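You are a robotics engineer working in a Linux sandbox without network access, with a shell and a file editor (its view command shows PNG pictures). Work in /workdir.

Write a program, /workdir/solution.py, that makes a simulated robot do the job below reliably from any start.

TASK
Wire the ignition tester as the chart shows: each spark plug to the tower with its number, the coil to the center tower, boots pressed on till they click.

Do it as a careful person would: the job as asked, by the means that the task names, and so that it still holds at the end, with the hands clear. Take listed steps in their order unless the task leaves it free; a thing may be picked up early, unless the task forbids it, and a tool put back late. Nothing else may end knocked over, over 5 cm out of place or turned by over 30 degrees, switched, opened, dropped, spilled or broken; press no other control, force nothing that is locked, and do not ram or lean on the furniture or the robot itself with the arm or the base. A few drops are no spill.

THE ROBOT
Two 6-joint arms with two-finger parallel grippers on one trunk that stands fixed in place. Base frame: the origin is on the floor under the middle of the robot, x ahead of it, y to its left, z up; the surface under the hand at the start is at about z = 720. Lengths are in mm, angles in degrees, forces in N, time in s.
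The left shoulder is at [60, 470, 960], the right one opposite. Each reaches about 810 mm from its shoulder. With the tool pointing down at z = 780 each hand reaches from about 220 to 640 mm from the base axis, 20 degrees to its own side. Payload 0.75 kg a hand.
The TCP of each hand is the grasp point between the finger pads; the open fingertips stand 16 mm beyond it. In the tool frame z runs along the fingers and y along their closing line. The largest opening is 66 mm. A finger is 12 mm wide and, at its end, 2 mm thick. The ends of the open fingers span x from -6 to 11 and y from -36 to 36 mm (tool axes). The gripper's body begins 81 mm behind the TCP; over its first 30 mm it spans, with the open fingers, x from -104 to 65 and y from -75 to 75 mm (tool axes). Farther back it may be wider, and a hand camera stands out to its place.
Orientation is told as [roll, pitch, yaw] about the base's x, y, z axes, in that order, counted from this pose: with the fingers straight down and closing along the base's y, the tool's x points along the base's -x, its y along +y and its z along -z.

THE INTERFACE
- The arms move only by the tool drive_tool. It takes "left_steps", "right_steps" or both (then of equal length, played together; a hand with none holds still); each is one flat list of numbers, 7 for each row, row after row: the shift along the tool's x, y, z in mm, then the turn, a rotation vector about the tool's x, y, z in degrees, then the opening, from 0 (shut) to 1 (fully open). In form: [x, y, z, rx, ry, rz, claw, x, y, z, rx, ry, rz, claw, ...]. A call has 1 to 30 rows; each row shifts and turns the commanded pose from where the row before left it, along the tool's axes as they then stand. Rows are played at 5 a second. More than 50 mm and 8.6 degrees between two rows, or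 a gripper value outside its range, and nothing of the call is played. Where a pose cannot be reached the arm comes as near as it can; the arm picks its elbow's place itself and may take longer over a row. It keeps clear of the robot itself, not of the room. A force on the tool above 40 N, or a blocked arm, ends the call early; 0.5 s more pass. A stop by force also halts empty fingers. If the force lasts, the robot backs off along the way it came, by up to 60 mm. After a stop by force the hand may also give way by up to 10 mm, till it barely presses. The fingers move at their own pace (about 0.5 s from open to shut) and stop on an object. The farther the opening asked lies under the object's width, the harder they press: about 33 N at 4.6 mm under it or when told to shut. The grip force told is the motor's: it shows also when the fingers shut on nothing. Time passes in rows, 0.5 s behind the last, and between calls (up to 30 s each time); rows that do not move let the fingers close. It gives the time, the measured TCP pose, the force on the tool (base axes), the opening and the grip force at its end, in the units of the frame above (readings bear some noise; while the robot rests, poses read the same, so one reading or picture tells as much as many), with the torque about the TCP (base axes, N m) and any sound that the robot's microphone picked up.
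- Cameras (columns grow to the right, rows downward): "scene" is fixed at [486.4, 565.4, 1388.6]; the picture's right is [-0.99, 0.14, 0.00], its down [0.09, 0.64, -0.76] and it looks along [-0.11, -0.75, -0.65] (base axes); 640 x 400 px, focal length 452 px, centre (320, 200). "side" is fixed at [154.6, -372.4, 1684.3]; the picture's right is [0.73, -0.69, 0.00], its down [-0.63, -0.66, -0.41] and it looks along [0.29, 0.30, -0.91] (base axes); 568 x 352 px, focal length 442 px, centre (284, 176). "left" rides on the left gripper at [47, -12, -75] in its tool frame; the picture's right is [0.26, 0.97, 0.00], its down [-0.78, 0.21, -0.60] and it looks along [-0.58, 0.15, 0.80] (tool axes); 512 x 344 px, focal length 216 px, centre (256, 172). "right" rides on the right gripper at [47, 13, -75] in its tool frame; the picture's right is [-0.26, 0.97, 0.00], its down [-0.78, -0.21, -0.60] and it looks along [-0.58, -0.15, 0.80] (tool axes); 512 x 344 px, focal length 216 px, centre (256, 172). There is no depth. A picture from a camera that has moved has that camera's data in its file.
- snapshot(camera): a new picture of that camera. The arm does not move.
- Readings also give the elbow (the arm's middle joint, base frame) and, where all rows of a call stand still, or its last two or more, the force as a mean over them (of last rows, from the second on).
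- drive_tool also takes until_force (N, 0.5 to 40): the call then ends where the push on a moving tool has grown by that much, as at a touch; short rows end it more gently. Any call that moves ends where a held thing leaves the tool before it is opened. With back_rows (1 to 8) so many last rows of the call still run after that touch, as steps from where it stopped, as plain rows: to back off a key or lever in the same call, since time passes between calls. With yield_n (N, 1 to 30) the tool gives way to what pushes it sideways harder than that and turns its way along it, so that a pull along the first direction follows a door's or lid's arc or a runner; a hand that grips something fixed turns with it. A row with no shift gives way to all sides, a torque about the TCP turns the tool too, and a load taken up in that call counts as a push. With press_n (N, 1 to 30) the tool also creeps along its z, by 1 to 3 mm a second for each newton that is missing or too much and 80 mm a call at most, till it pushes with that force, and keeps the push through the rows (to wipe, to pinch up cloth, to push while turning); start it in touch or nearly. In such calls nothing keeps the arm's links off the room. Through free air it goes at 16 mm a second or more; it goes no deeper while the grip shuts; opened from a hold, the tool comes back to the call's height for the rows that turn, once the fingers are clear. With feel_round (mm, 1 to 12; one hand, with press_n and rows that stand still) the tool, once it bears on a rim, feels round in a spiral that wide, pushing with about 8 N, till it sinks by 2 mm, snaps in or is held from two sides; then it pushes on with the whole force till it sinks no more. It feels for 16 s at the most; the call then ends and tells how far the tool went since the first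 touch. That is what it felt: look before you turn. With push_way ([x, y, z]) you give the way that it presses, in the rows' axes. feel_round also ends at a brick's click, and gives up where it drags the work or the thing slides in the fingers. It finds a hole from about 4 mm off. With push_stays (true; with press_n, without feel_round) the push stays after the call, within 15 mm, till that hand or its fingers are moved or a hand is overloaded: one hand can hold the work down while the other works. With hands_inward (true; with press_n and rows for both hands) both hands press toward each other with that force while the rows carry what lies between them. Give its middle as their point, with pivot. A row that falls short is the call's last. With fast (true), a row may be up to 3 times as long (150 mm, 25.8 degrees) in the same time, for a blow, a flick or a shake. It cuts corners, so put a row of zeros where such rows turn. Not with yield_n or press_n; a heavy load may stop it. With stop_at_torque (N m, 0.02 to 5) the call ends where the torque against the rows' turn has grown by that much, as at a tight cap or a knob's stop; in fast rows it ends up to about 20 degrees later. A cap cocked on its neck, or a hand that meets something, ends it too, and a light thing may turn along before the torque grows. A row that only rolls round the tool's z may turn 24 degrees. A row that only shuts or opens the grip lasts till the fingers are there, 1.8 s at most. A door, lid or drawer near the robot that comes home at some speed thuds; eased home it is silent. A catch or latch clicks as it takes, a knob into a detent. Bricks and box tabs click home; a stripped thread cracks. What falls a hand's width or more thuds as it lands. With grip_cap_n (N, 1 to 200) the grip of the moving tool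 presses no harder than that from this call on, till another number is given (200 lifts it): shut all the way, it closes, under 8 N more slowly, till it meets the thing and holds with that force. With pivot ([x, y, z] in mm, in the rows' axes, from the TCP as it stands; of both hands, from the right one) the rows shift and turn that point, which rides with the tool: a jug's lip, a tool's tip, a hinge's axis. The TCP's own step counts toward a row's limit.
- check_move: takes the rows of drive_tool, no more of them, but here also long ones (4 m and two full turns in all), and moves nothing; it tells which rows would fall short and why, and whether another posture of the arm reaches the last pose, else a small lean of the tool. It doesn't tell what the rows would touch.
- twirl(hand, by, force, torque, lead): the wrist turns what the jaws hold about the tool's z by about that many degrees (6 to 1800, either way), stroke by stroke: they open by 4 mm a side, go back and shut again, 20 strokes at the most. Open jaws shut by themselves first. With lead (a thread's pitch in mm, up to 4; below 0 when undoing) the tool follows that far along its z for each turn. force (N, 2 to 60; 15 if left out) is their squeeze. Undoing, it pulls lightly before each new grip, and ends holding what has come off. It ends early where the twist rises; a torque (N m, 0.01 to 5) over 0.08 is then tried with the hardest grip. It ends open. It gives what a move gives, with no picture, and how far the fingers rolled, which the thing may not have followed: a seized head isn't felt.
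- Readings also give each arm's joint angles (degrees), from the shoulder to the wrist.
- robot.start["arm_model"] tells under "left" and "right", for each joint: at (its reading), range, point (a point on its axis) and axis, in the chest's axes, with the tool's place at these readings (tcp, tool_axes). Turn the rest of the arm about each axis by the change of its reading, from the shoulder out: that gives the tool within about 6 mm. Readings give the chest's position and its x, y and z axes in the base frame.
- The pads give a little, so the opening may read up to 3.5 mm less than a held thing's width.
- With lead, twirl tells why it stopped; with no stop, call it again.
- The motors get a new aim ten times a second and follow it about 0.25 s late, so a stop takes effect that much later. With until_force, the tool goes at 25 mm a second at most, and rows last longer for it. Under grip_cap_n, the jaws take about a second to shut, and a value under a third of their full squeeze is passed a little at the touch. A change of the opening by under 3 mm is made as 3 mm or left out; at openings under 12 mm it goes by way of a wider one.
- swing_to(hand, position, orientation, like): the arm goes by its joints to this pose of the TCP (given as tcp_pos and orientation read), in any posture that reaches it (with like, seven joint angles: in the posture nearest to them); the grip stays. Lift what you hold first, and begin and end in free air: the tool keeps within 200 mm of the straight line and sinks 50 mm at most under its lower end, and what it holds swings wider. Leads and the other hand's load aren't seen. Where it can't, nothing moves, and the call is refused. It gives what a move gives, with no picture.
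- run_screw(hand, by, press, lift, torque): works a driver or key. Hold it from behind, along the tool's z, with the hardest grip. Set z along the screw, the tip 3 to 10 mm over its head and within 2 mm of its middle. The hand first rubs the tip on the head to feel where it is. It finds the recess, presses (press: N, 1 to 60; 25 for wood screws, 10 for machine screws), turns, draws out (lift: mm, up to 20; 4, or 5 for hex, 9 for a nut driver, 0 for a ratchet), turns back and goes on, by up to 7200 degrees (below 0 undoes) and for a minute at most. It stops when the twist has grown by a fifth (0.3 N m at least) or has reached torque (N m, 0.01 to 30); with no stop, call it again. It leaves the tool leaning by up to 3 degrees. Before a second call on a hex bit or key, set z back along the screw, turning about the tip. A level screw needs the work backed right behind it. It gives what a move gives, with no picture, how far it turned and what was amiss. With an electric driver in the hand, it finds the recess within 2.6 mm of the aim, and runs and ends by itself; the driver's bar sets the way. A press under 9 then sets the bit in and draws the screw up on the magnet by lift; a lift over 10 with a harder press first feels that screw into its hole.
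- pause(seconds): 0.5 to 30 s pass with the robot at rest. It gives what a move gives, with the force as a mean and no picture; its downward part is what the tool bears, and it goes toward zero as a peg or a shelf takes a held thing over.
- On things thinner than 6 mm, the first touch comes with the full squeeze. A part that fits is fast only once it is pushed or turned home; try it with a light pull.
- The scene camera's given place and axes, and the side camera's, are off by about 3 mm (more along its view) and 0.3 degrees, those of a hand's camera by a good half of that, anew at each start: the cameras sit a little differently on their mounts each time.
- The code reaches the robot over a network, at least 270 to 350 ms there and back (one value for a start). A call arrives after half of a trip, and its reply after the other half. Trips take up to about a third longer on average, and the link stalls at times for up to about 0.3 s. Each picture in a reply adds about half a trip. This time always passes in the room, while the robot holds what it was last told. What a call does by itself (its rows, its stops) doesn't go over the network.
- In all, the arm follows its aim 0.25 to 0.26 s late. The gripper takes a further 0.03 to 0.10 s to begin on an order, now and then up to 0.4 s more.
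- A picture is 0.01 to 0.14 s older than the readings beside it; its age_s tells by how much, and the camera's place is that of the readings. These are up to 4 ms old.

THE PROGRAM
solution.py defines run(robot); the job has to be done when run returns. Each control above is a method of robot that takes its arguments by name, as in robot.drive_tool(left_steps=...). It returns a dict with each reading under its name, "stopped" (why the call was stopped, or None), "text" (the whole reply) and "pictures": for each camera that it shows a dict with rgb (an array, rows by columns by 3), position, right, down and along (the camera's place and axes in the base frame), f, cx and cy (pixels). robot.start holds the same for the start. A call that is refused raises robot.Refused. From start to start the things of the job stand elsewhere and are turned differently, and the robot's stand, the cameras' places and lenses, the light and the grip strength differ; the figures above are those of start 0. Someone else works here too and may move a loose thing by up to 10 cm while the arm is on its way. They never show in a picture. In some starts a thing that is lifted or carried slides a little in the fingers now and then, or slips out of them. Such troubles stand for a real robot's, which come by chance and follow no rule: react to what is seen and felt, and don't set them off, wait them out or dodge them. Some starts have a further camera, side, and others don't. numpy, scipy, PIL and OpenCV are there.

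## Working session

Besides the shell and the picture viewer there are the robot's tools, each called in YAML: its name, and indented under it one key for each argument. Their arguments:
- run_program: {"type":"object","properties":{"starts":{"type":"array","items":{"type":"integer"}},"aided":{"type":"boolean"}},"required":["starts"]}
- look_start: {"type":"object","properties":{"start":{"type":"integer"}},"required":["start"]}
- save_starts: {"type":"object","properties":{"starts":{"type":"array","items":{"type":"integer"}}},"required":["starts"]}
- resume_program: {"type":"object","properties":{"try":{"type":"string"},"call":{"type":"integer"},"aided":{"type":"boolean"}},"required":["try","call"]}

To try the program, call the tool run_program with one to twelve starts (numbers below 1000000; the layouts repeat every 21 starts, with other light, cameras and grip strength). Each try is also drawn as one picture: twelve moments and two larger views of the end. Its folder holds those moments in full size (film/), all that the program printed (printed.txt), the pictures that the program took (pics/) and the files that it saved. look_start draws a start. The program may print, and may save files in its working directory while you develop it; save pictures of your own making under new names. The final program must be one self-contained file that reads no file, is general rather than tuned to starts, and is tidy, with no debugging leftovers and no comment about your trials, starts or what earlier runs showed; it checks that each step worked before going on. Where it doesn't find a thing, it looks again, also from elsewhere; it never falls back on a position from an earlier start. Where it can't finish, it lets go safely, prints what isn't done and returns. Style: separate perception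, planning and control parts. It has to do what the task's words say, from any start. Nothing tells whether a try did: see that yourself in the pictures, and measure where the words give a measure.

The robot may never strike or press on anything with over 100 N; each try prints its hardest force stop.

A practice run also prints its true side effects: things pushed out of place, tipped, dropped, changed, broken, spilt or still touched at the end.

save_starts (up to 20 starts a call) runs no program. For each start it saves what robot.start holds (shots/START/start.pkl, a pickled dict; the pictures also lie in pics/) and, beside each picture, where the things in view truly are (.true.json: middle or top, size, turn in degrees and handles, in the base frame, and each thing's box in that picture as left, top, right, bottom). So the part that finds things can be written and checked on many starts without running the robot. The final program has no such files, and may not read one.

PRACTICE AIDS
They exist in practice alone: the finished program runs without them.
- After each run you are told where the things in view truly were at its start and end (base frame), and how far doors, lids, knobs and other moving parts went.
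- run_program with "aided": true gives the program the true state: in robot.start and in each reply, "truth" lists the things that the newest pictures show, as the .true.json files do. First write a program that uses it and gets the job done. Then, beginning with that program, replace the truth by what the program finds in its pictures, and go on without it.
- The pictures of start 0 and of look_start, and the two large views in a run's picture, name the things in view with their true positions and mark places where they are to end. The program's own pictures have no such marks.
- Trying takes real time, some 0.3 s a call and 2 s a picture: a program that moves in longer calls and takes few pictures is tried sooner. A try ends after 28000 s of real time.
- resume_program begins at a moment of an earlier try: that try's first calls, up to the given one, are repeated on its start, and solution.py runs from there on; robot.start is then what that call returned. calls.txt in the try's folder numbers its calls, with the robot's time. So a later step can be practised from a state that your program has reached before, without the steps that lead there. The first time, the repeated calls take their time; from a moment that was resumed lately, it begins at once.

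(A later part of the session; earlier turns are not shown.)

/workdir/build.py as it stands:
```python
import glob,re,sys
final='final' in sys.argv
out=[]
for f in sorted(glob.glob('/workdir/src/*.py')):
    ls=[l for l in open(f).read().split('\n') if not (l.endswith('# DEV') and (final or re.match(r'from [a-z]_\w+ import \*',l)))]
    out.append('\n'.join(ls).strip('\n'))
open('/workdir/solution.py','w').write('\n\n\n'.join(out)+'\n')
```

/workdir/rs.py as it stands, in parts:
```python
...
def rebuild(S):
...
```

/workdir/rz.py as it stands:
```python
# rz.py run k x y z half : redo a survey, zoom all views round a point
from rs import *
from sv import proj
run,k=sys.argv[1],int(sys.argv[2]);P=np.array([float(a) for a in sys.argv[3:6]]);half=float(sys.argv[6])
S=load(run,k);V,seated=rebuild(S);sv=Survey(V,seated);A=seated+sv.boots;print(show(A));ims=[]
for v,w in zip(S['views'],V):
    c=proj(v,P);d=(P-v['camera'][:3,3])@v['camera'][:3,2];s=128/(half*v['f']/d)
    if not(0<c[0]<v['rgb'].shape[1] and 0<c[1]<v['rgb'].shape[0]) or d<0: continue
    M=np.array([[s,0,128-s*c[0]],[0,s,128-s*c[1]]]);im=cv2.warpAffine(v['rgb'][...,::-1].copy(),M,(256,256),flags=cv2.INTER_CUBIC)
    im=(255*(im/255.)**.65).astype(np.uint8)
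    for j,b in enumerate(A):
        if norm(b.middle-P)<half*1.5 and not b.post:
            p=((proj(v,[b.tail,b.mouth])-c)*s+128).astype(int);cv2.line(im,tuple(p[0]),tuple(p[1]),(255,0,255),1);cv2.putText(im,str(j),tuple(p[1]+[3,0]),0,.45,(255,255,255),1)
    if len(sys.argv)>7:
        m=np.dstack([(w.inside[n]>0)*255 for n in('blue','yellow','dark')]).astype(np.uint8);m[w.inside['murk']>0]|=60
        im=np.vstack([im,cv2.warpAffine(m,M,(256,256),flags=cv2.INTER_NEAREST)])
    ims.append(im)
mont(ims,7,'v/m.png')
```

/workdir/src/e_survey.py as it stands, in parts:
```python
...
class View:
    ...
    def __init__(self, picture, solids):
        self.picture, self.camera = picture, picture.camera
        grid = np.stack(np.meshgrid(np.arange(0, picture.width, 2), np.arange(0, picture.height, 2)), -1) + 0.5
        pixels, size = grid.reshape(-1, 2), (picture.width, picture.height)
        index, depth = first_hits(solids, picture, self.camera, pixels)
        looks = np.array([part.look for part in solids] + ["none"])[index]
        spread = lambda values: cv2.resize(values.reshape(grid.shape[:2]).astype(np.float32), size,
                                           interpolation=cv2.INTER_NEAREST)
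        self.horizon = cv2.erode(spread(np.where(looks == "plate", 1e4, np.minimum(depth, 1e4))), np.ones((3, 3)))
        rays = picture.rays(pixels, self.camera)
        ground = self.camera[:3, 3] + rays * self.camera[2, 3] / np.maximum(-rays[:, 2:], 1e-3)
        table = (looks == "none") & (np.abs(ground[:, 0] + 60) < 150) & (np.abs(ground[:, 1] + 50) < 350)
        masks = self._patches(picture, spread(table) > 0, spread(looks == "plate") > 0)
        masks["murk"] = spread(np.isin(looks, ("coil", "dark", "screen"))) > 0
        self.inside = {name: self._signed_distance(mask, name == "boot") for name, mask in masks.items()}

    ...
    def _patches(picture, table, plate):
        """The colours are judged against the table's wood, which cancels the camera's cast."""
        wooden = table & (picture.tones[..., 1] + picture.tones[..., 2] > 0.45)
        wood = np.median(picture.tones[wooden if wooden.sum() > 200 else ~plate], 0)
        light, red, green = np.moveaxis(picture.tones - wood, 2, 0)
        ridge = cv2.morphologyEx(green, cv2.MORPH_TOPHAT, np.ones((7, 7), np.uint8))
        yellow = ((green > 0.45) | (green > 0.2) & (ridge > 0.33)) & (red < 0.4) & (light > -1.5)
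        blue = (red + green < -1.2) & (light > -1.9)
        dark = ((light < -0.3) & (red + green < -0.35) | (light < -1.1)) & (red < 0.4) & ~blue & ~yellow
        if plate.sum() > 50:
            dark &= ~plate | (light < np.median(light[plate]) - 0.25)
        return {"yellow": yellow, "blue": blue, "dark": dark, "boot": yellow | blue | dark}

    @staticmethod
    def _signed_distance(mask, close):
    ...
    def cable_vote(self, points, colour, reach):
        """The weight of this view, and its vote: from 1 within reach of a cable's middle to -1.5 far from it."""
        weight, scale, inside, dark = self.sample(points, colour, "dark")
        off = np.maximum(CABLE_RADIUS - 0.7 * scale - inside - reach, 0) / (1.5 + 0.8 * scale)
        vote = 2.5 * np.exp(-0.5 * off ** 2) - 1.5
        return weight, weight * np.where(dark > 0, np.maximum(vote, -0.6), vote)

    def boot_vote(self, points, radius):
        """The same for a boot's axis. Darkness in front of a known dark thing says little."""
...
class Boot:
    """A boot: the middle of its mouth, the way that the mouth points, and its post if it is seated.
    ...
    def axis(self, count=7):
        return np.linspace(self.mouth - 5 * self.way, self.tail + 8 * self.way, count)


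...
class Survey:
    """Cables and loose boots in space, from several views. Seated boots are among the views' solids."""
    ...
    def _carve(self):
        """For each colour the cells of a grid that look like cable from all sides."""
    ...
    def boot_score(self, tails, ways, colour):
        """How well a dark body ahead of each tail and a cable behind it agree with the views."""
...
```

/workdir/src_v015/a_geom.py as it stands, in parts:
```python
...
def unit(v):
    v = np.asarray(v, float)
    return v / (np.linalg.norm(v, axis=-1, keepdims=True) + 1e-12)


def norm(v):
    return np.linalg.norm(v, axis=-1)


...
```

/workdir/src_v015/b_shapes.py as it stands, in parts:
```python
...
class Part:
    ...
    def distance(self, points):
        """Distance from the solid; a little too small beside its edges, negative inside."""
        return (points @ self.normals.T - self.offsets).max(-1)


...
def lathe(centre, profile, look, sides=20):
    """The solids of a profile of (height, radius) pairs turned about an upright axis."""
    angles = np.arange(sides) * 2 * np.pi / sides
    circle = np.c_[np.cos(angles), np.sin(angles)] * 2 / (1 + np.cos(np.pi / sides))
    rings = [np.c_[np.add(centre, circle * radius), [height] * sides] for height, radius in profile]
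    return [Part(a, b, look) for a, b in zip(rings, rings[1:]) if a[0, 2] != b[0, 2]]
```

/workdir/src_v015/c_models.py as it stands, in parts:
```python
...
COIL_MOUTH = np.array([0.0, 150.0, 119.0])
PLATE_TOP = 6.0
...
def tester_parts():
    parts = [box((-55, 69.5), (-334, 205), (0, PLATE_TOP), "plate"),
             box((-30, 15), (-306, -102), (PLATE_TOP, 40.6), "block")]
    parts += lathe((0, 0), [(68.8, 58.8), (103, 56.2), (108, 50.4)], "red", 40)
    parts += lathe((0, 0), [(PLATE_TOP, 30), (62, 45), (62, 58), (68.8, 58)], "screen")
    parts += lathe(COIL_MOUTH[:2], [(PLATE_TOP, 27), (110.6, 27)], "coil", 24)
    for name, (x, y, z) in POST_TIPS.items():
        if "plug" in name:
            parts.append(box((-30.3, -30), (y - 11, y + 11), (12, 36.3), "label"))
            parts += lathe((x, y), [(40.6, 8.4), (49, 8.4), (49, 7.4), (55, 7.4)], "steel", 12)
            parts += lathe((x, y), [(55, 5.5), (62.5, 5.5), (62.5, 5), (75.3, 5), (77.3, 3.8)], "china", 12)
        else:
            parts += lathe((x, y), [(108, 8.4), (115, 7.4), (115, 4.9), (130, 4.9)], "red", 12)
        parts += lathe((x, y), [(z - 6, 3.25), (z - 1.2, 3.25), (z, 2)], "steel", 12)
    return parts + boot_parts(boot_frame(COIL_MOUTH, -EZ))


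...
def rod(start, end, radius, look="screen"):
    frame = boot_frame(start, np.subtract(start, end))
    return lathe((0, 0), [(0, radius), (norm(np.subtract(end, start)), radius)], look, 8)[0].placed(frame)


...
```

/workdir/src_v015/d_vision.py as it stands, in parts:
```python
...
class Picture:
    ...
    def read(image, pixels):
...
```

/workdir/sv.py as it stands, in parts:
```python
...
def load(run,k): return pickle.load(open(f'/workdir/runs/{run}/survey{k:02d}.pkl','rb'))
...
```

View /workdir/v/m.png

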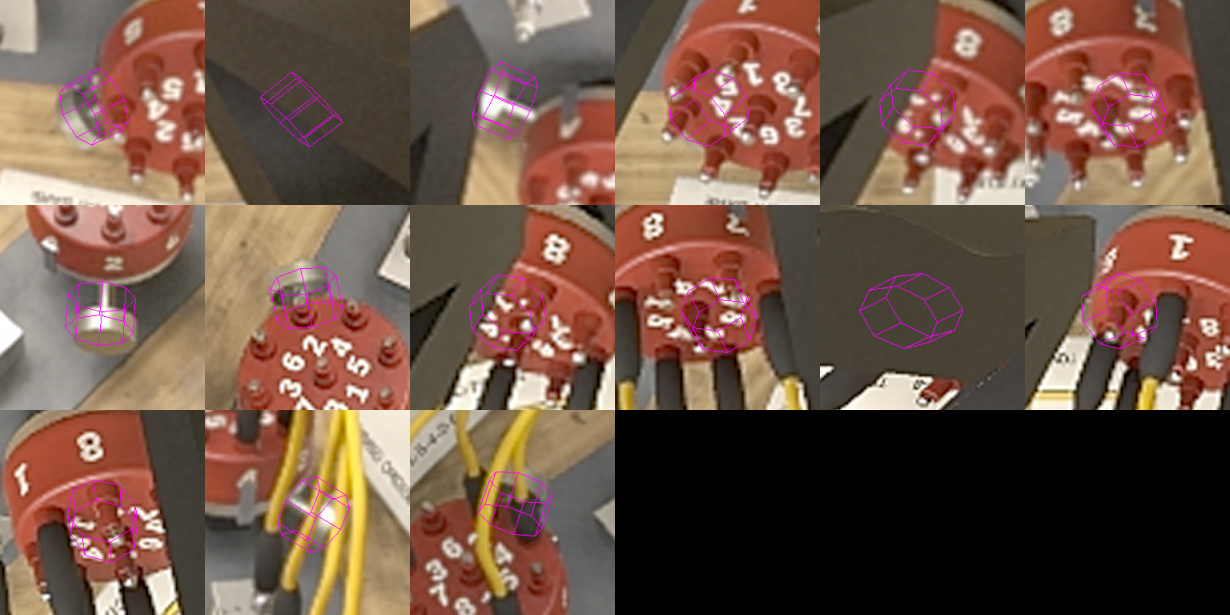

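```bash
cd /workdir && export OMP_NUM_THREADS=1 OPENBLAS_NUM_THREADS=1 && python - <<'EOF'
p='src/e_survey.py';s=open(p).read()
s=s.replace('''        masks["murk"] = spread(np.isin(looks, ("coil", "dark", "screen"))) > 0
''','''        shade = (norm(ground[:, :2]) < 64) | (norm(ground[:, :2] - COIL_MOUTH[:2]) < 40)
        masks["murk"] = spread(np.isin(looks, ("coil", "dark", "screen")) | (looks == "plate") & shade) > 0
''')
s=s.replace('''        if plate.sum() > 50:
            dark &= ~plate | (light < np.median(light[plate]) - 0.25)
''','''        if plate.sum() > 50:
            dimmer, warmer = np.median(light[plate]) - light, red + green - np.median((red + green)[plate])
            on_plate = (dimmer + np.clip(1.5 * warmer, -0.2, 0.2) > 0.2) & (dimmer > -0.05) & ~blue & ~yellow
            dark = np.where(plate, on_plate, dark)
''')
open(p,'w').write(s)
p='src/c_models.py';s=open(p).read()
s=s.replace('''    parts += lathe(COIL_MOUTH[:2], [(PLATE_TOP, 27), (110.6, 27)], "coil", 24)
''','''    parts += [rod((25, -27, 50), (45, -50, 50), 6), rod((45, -50, 50), (62, -69, 50), 21)]
    parts += lathe(COIL_MOUTH[:2], [(PLATE_TOP, 27), (110.6, 27)], "coil", 24)
''')
open(p,'w').write(s)
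EOF
python build.py; (python rs.py 015_start0:1,2,7,10,12 015_start1:1,2,3,4,5,6,7,8,9,12,14 015_start8:10,11 > /tmp/a.txt &  python rs.py 015_start13:2,4,8,9,12,13,14,15,16,17,18,19 015_start15:2,4,8,13 > /tmp/b.txt; wait); cat /tmp/a.txt /tmp/b.txt | sed 's/\.0,/,/g; s/\.0\]/]/g; s/min //g' | cut -c1-220
```

```text
start0 1 2.9s paired 7/9 score 0.91 margin 5 anchor [] odd [([-182, -308, 13], 0.97)]
start0 2 3.2s paired 8/8 score 0.91 margin 11 anchor [('plug 3', [-65, 71, 29], 17, 0.96)] odd []
start0 7 3.2s paired 4/4 score 0.94 margin 12 anchor [('plug 4', [-73, -27, 26], 17, 0.98)] odd []
start0 10 2.6s paired 2/2 score 0.94 margin 17 anchor [('plug 1', [-61, 169, 25], 17, 0.96)] odd []
start0 12 2.9s paired 1/1 score 0.96 margin 16 anchor [] odd [([23, 171, 43], 0.58)]
start1 1 3.4s paired 7/9 score 0.88 margin 11 anchor [] odd [([-74, 144, 9], 0.94), ([50, -76, 20], 0.81), ([34, -79, 48], 0.73), ([18, -66, 49], 0.69)]
start1 2 3.5s paired 8/8 score 0.80 margin 11 anchor [('plug 3', [-94, 69, 25], 15, 0.96)] odd [([51, -77, 17], 0.79), ([20, -73, 52], 0.71), ([41, -76, 31], 0.71)]
start1 3 3.5s paired 7/7 score 0.78 margin 11 anchor [] odd [([50, -75, 17], 0.86), ([47, -80, 31], 0.72), ([19, -68, 51], 0.71)]
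start1 4 2.8s paired 4/6 score 0.76 margin 12 anchor [('plug 2', [-80, 111, 24], 17, 0.98)] odd [([45, -73, 17], 0.83), ([36, -80, 42], 0.76)]
start1 5 3.5s paired 5/5 score 0.80 margin 10 anchor [] odd [([44, -73, 18], 0.85), ([28, -76, 51], 0.69), ([9, -66, 57], 0.62)]
start1 6 3.5s paired 4/4 score 0.77 margin 12 anchor [('plug 4', [-59, -103, 26], 14, 0.95)] odd [([45, -73, 19], 0.88), ([33, -77, 45], 0.74), ([17, -67, 49], 0.68)]
start1 7 3.2s paired 3/3 score 0.82 margin 11 anchor [] odd [([43, -70, 17], 0.83), ([33, -72, 35], 0.77)]
start1 8 2.7s paired 2/2 score 0.66 margin 12 anchor [('plug 1', [88, -160, 22], 12, 0.94)] odd []
start1 9 3.0s paired 2/2 score 0.82 margin 9 anchor [('plug 1', [39, -132, 28], 9, 0.96)] odd [([22, -182, 29], 0.66)]
start1 12 3.1s paired 3/1 score 0.61 margin 3 anchor [] odd []
start1 14 3.3s paired 3/1 score 0.60 margin 0 anchor [] odd [([45, 158, 15], 0.67)]
start8 10 3.1s paired 1/1 score 0.91 margin 16 anchor [] odd [([33, 178, 15], 0.71), ([25, 182, 35], 0.69)]
start8 11 2.9s paired 1/1 score 0.93 margin 17 anchor [] odd [([24, 184, 34], 0.73)]
start13 2 3.0s paired 7/9 score 0.90 margin 11 anchor [] odd [([-199, 219, 6], 0.96)]
start13 4 3.3s paired 8/8 score 0.78 margin 2 anchor [('plug 3', [-105, -16, 25], 15, 0.97)] odd []
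start13 8 2.9s paired 6/8 score 0.90 margin 1 anchor [('plug 3', [-94, 82, 24], 17, 0.97)] odd [([-99, 196, 9], 0.75)]
start13 9 2.8s paired 5/7 score 0.82 margin 2 anchor [] odd [([-199, 220, 8], 0.95)]
start13 12 2.8s paired 5/5 score 0.62 margin 3 anchor [] odd []
start13 13 2.4s paired 3/5 score 0.96 margin 12 anchor [] odd []
start13 14 2.8s paired 4/4 score 0.67 margin 12 anchor [('plug 4', [-60, 33, 14], 13, 0.87)] odd [([10, -102, 70], 0.57)]
start13 15 5.3s paired 3/4 score 0.87 margin 11 anchor [('plug 4', None, 0, 0.95)] odd [([7, -65, 39], 0.72), ([9, -88, 47], 0.55), ([-17, -93, 36], 0.55)]
start13 16 4.9s paired 4/4 score 0.66 margin 12 anchor [('plug 4', [26, -64, 25], 24, 0.92)] odd [([9, -86, 44], 0.59)]
start13 17 3.3s paired 4/4 score 0.62 margin 2 anchor [('plug 4', [-175, -69, 24], 12, 0.97)] odd [([-6, -65, 36], 0.62), ([-19, -78, 50], 0.59)]
start13 18 2.2s paired 1/3 score 0.98 margin 16 anchor [] odd []
start13 19 3.8s paired 1/3 score 0.97 margin 18 anchor [] odd [([-58, -227, 167], 0.83)]
start15 2 2.8s paired 8/8 score 0.72 margin 12 anchor [('plug 3', [-38, 103, 52], 13, 0.97)] odd []
start15 4 2.8s paired 6/6 score 0.78 margin 7 anchor [('plug 2', [-82, 115, 24], 14, 0.99)] odd [([-151, -280, 28], 0.56)]
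start15 8 2.4s paired 2/2 score 0.82 margin 15 anchor [('plug 1', [-186, 73, 26], 17, 0.97)] odd []
start15 13 3.3s paired 1/1 score 0.97 margin 15 anchor [] odd [([22, 172, 49], 0.62), ([25, 194, 45], 0.6), ([45, 158, 23], 0.57)]
```

```bash
cd /workdir && export OMP_NUM_THREADS=1 OPENBLAS_NUM_THREADS=1 && cat > t25.py <<'EOF'
from rs import *
for run,k,mid,way in (('015_start13',15,[-60,33,14],[-3.8,9,-2.4]),('015_start0',1,[-13,98,15],[.65,.75,0])):
    S=load(run,k);V,seated=rebuild(S);sv=object.__new__(Survey);sv.views=V
    way=unit(way);tail=np.array(mid)-26*way;r=np.random.default_rng(0)
    for size in (3,2.2,1.5,1,.6):
        tried=tail+size*r.normal(size=(200,3));aims=unit(tail+45*way+size*r.normal(size=(200,3))-tried);m=sv.boot_score(tried,aims,'yellow');top=np.argsort(-m)[:5];tail,way=tried[top].mean(0),unit(aims[top].mean(0))
    print(tail+26*way,way*10,m.max());b=Boot(tail+52*way,way,'y')
    print('free',[round(p.distance(b.axis()).min(),1) for p in tester_parts()[1:] if p.distance(b.axis()).min()<12])
    body=tail+Survey.BODY[:,:1]*way
    for v in V:
        w,vote=v.boot_vote(body,Survey.BODY[:,1]);w2,v2=v.cable_vote(tail-np.array([[4],[9],[15]])*way,'yellow',.7);print(w,vote/np.maximum(w,1e-6),w2,v2)
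    cells=sv._carve()['yellow'];print('nearest cell',norm(cells-tail).min(),len(cells))
EOF
python t25.py
```

```text
[-63.2  30.5  16.1] [-4.2  8.7 -2.6] 0.5257023000500484
free []
[0.1 1.  1.  1.  1.  1. ] [ 1.  -0.3 -0.9  1.   0.9  0.9] [1. 1. 1.] [1. 1. 1.]
[0.1 1.  1.  1.  1.  1. ] [ 0.8 -1.2 -1.2  1.   1.   0.9] [1. 1. 1.] [1. 1. 1.]
[0.1 0.4 0.4 0.4 0.4 0.4] [ 1.  -0.3  1.   1.   0.7  0.5] [0.5 0.5 0.5] [0.5 0.5 0.5]
[0.1 0.1 0.1 0.1 1.  1. ] [1. 1. 1. 1. 1. 1.] [0.9 0.9 0.9] [0.9 0.9 0.9]
[0.1 1.  0.1 0.  0.  0. ] [ 1.  -0.3  1.  -0.  -0.  -0. ] [1. 1. 1.] [0.8 1.  1. ]
[0.1 1.  1.  1.  0.9 0.9] [ 1.  -0.5 -1.3 -0.3  0.9  1. ] [1. 1. 1.] [1. 1. 1.]
[0.1 1.  1.  1.  1.  1. ] [ 0.4 -1.2 -1.1  1.   1.   1. ] [1. 1. 1.] [1. 1. 1.]
[0.  0.7 0.7 0.1 0.7 0.7] [ 0.  -0.4 -1.2 -0.1  1.   1. ] [0. 0. 0.] [0. 0. 0.]
[0.1 0.1 0.8 0.8 0.8 0.8] [1.  0.9 0.9 1.  1.  0.9] [0.7 0.7 0.7] [0.7 0.7 0.7]
[1. 1. 1. 1. 1. 1.] [-0.6 -1.4 -1.2 -0.6  1.   1. ] [1. 1. 1.] [1. 1. 1.]
[0.1 0.1 0.1 0.1 1.  1. ] [1. 1. 1. 1. 1. 1.] [0.9 0.9 0.9] [0.9 0.9 0.9]
[0.1 0.9 0.9 0.1 1.  1. ] [ 0.6 -1.4 -1.4 -0.9  1.   1. ] [0.9 0.9 0.9] [0.9 0.9 0.9]
[0.1 0.1 0.9 0.9 0.9 0.9] [1.  0.9 0.9 1.  0.9 1. ] [0.9 0.9 0. ] [0.9 0.9 0. ]
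[0.  0.1 0.5 0.5 0.5 0.5] [0.  1.  1.  1.  1.  0.9] [0. 0. 0.] [-0. -0. -0.]
nearest cell 2.0773606867912098 5226
[-17.4  99.3  14.3] [ 5.9  8.  -0.7] 0.597026423460048
free [np.float64(7.3)]
[1.  1.  0.9 0.9 0.1 0.1] [1.  0.8 0.9 0.8 0.7 0.9] [1. 1. 1.] [1. 1. 1.]
[1.  1.  1.  0.1 0.1 0.1] [ 0.9 -1.  -0.8  0.7  0.9  1. ] [1. 1. 1.] [1. 1. 1.]
[0. 0. 0. 0. 0. 0.] [-0. -0. -0. -0. -0. -0.] [0. 0. 0.] [-0. -0. -0.]
[0.9 0.9 0.9 0.9 0.9 0.1] [ 0.6 -0.8 -0.6 -0.9  0.   0.3] [0.9 0.9 0.9] [0.9 0.9 0.9]
[0.7 0.7 0.7 0.7 0.7 0.7] [0.8 0.  0.1 0.2 0.6 0.9] [0.7 0.7 0.7] [0.7 0.7 0.7]
[0.9 0.9 0.9 0.9 0.9 0. ] [1.  1.  0.9 0.9 0.7 0. ] [0.8 0.8 0.8] [0.8 0.8 0.8]
[1. 0. 0. 0. 0. 0.] [ 1. -0. -0. -0.  0.  0.] [1. 1. 1.] [1. 1. 1.]
[0.6 0.6 0.6 0.6 0.1 0.1] [-0.3  1.   0.8  0.9  1.   1. ] [0.6 0.6 0.6] [0.6 0.6 0.6]
nearest cell 2.0252593128571097 8115
```

```bash
cd /workdir && export OMP_NUM_THREADS=1 OPENBLAS_NUM_THREADS=1 && python - <<'EOF'
p='src/e_survey.py';s=open(p).read()
s=s.replace('''            on_plate = (dimmer + np.clip(1.5 * warmer, -0.2, 0.2) > 0.2) & (dimmer > -0.05) & ~blue & ~yellow
''','''            warmer = cv2.GaussianBlur(np.clip(warmer, -0.15, 0.15), (0, 0), 1.0)
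            on_plate = (warmer + 0.15 * dimmer > 0.07) & (dimmer > -0.12) & ~blue & ~yellow
''')
open(p,'w').write(s)
EOF
python build.py; python t25.py | grep -v "^\[[01]\.[0-9 ]"; python rz.py 015_start13 15 -50 28 20 70 m && cp v/m.png v/m1.png; python rz.py 015_start0 1 -12 100 15 60 m && python -c "
import cv2,numpy as np
a=[cv2.imread(f'v/{n}.png') for n in('m1','m')];cv2.imwrite('v/m.png',cv2.resize(np.vstack([a[0],a[1][:512]]),None,fx=.7,fy=.7,interpolation=cv2.INTER_AREA))"
```

```text
[-64.7  31.5  12.6] [-3.6  9.1 -1.9] 0.4765268259285496
free []
nearest cell 2.7956035882064296 5223
[-13.4  95.3   9.4] [ 6.5  7.6 -0.7] 0.24836115755819813
free [np.float64(11.6)]
nearest cell 0.9073726444577066 8114
0b coil 1.00>6 m17 s0.87 | 5y plug 4 1.00>- m0 s0.95 | 6b [-116, 264, 9] 0.97>0 m17 s0.87 | 7y [-157, -267, 14] 0.93>8 m11 s0.87 | 8y [137, 26, 23] 0.87>7 m11 s0.87 | 9y [13, -65, 35] 0.60>- m0 s0.77
0b coil 1.00>5 m17 s0.87 | 1y [-64, -276, 13] 0.98>4 m9 s0.99 | 2y [-127, -208, 13] 0.98>8 m11 s0.97 | 3y [-182, -308, 13] 0.97>- m0 s0.98 | 4y [-69, 171, 9] 0.97>1 m9 s0.99 | 5b [-113, 245, 9] 0.95>0 m17 s0.87 | 6y [-127, 102, 9] 0.95>7 m5 s0.97 | 7y [-111, -346, 9] 0.93>6 m5 s0.97 | 8y [-193, 234, 9] 0.91>2 m11 s0.97
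```

View /workdir/v/m.png

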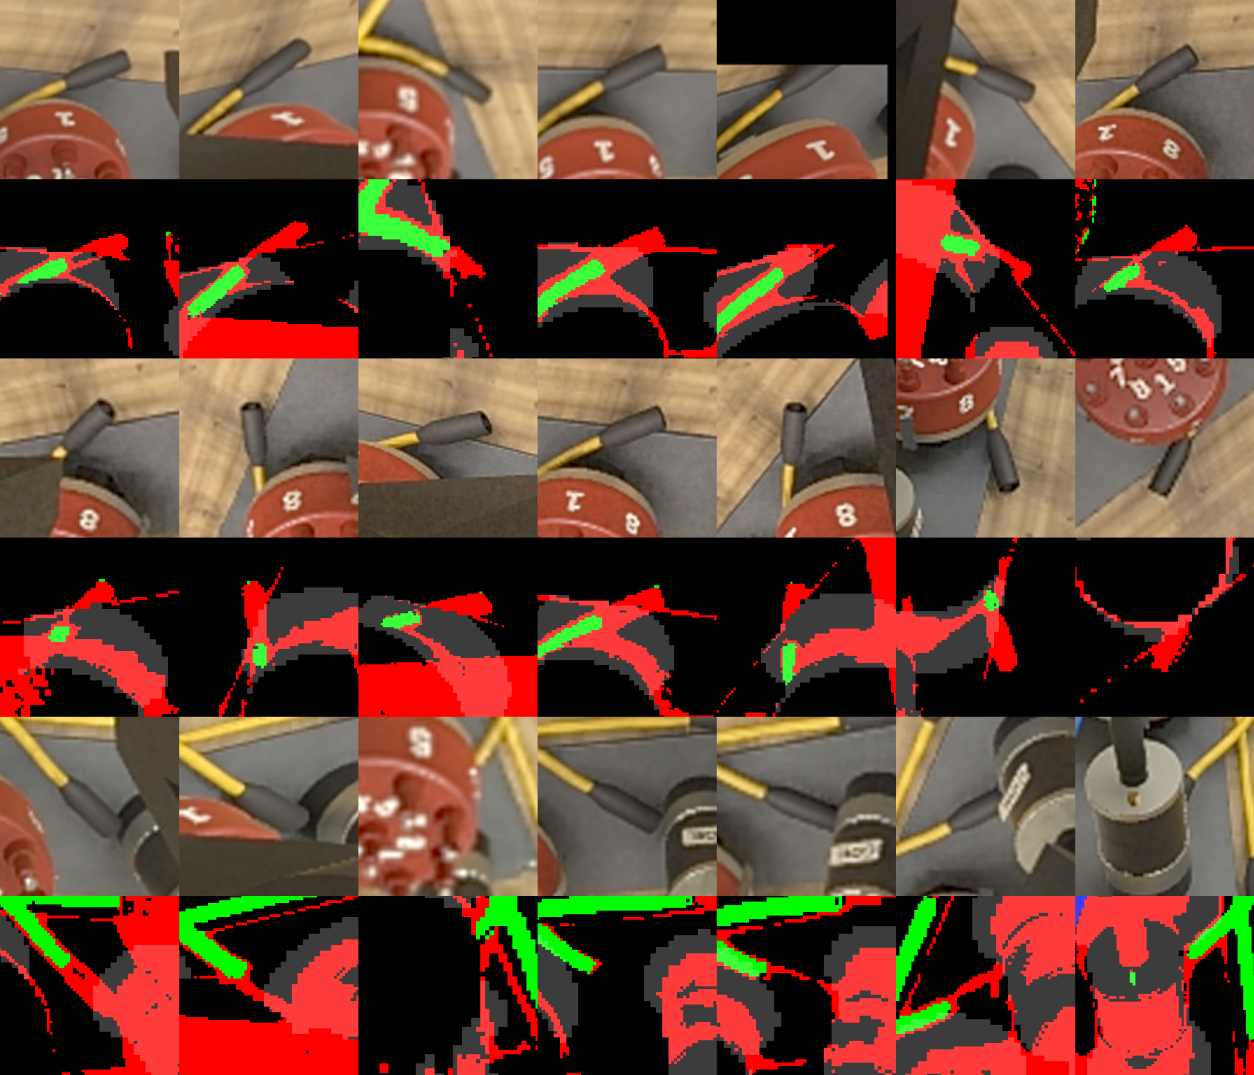

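```bash
cd /workdir && ls && wc -l src/*.py && cat build.py
```

```text
__pycache__
ana1.pkl
ana1.py
ana2.py
ba0.py
build.py
dev.py
devlog.py
dump.py
exp10.py
exp12.py
fit.pkl
fitmodel.py
init_poses.pkl
lg.sh
model0.py
mont.py
pics
pk.py
rect.py
rs.py
runs
rz.py
sdata.py
shots
solution.py
src
src_v015
start0
sv.py
t1.py
t10.py
t11.py
t12.py
t13.py
t14.py
t15.py
t16.py
t17.py
t18.py
t19.py
t2.py
t20.py
t21.py
t22.py
t23.py
t24.py
t25.py
t3.py
t4.py
t5.py
t6.py
t7.py
t8.py
t9.py
v
xlib.py
xrig.py
zoom.py
   87 src/a_geom.py
   49 src/b_shapes.py
   74 src/c_models.py
  208 src/d_vision.py
  308 src/e_survey.py
   75 src/k_arm.py
   68 src/l_calib.py
  326 src/m_plan.py
  178 src/p_control.py
  112 src/q_press.py
  323 src/t_task.py
 1808 total
import glob,re,sys
final='final' in sys.argv
out=[]
for f in sorted(glob.glob('/workdir/src/*.py')):
    ls=[l for l in open(f).read().split('\n') if not (l.endswith('# DEV') and (final or re.match(r'from [a-z]_\w+ import \*',l)))]
    out.append('\n'.join(ls).strip('\n'))
open('/workdir/solution.py','w').write('\n\n\n'.join(out)+'\n')
```

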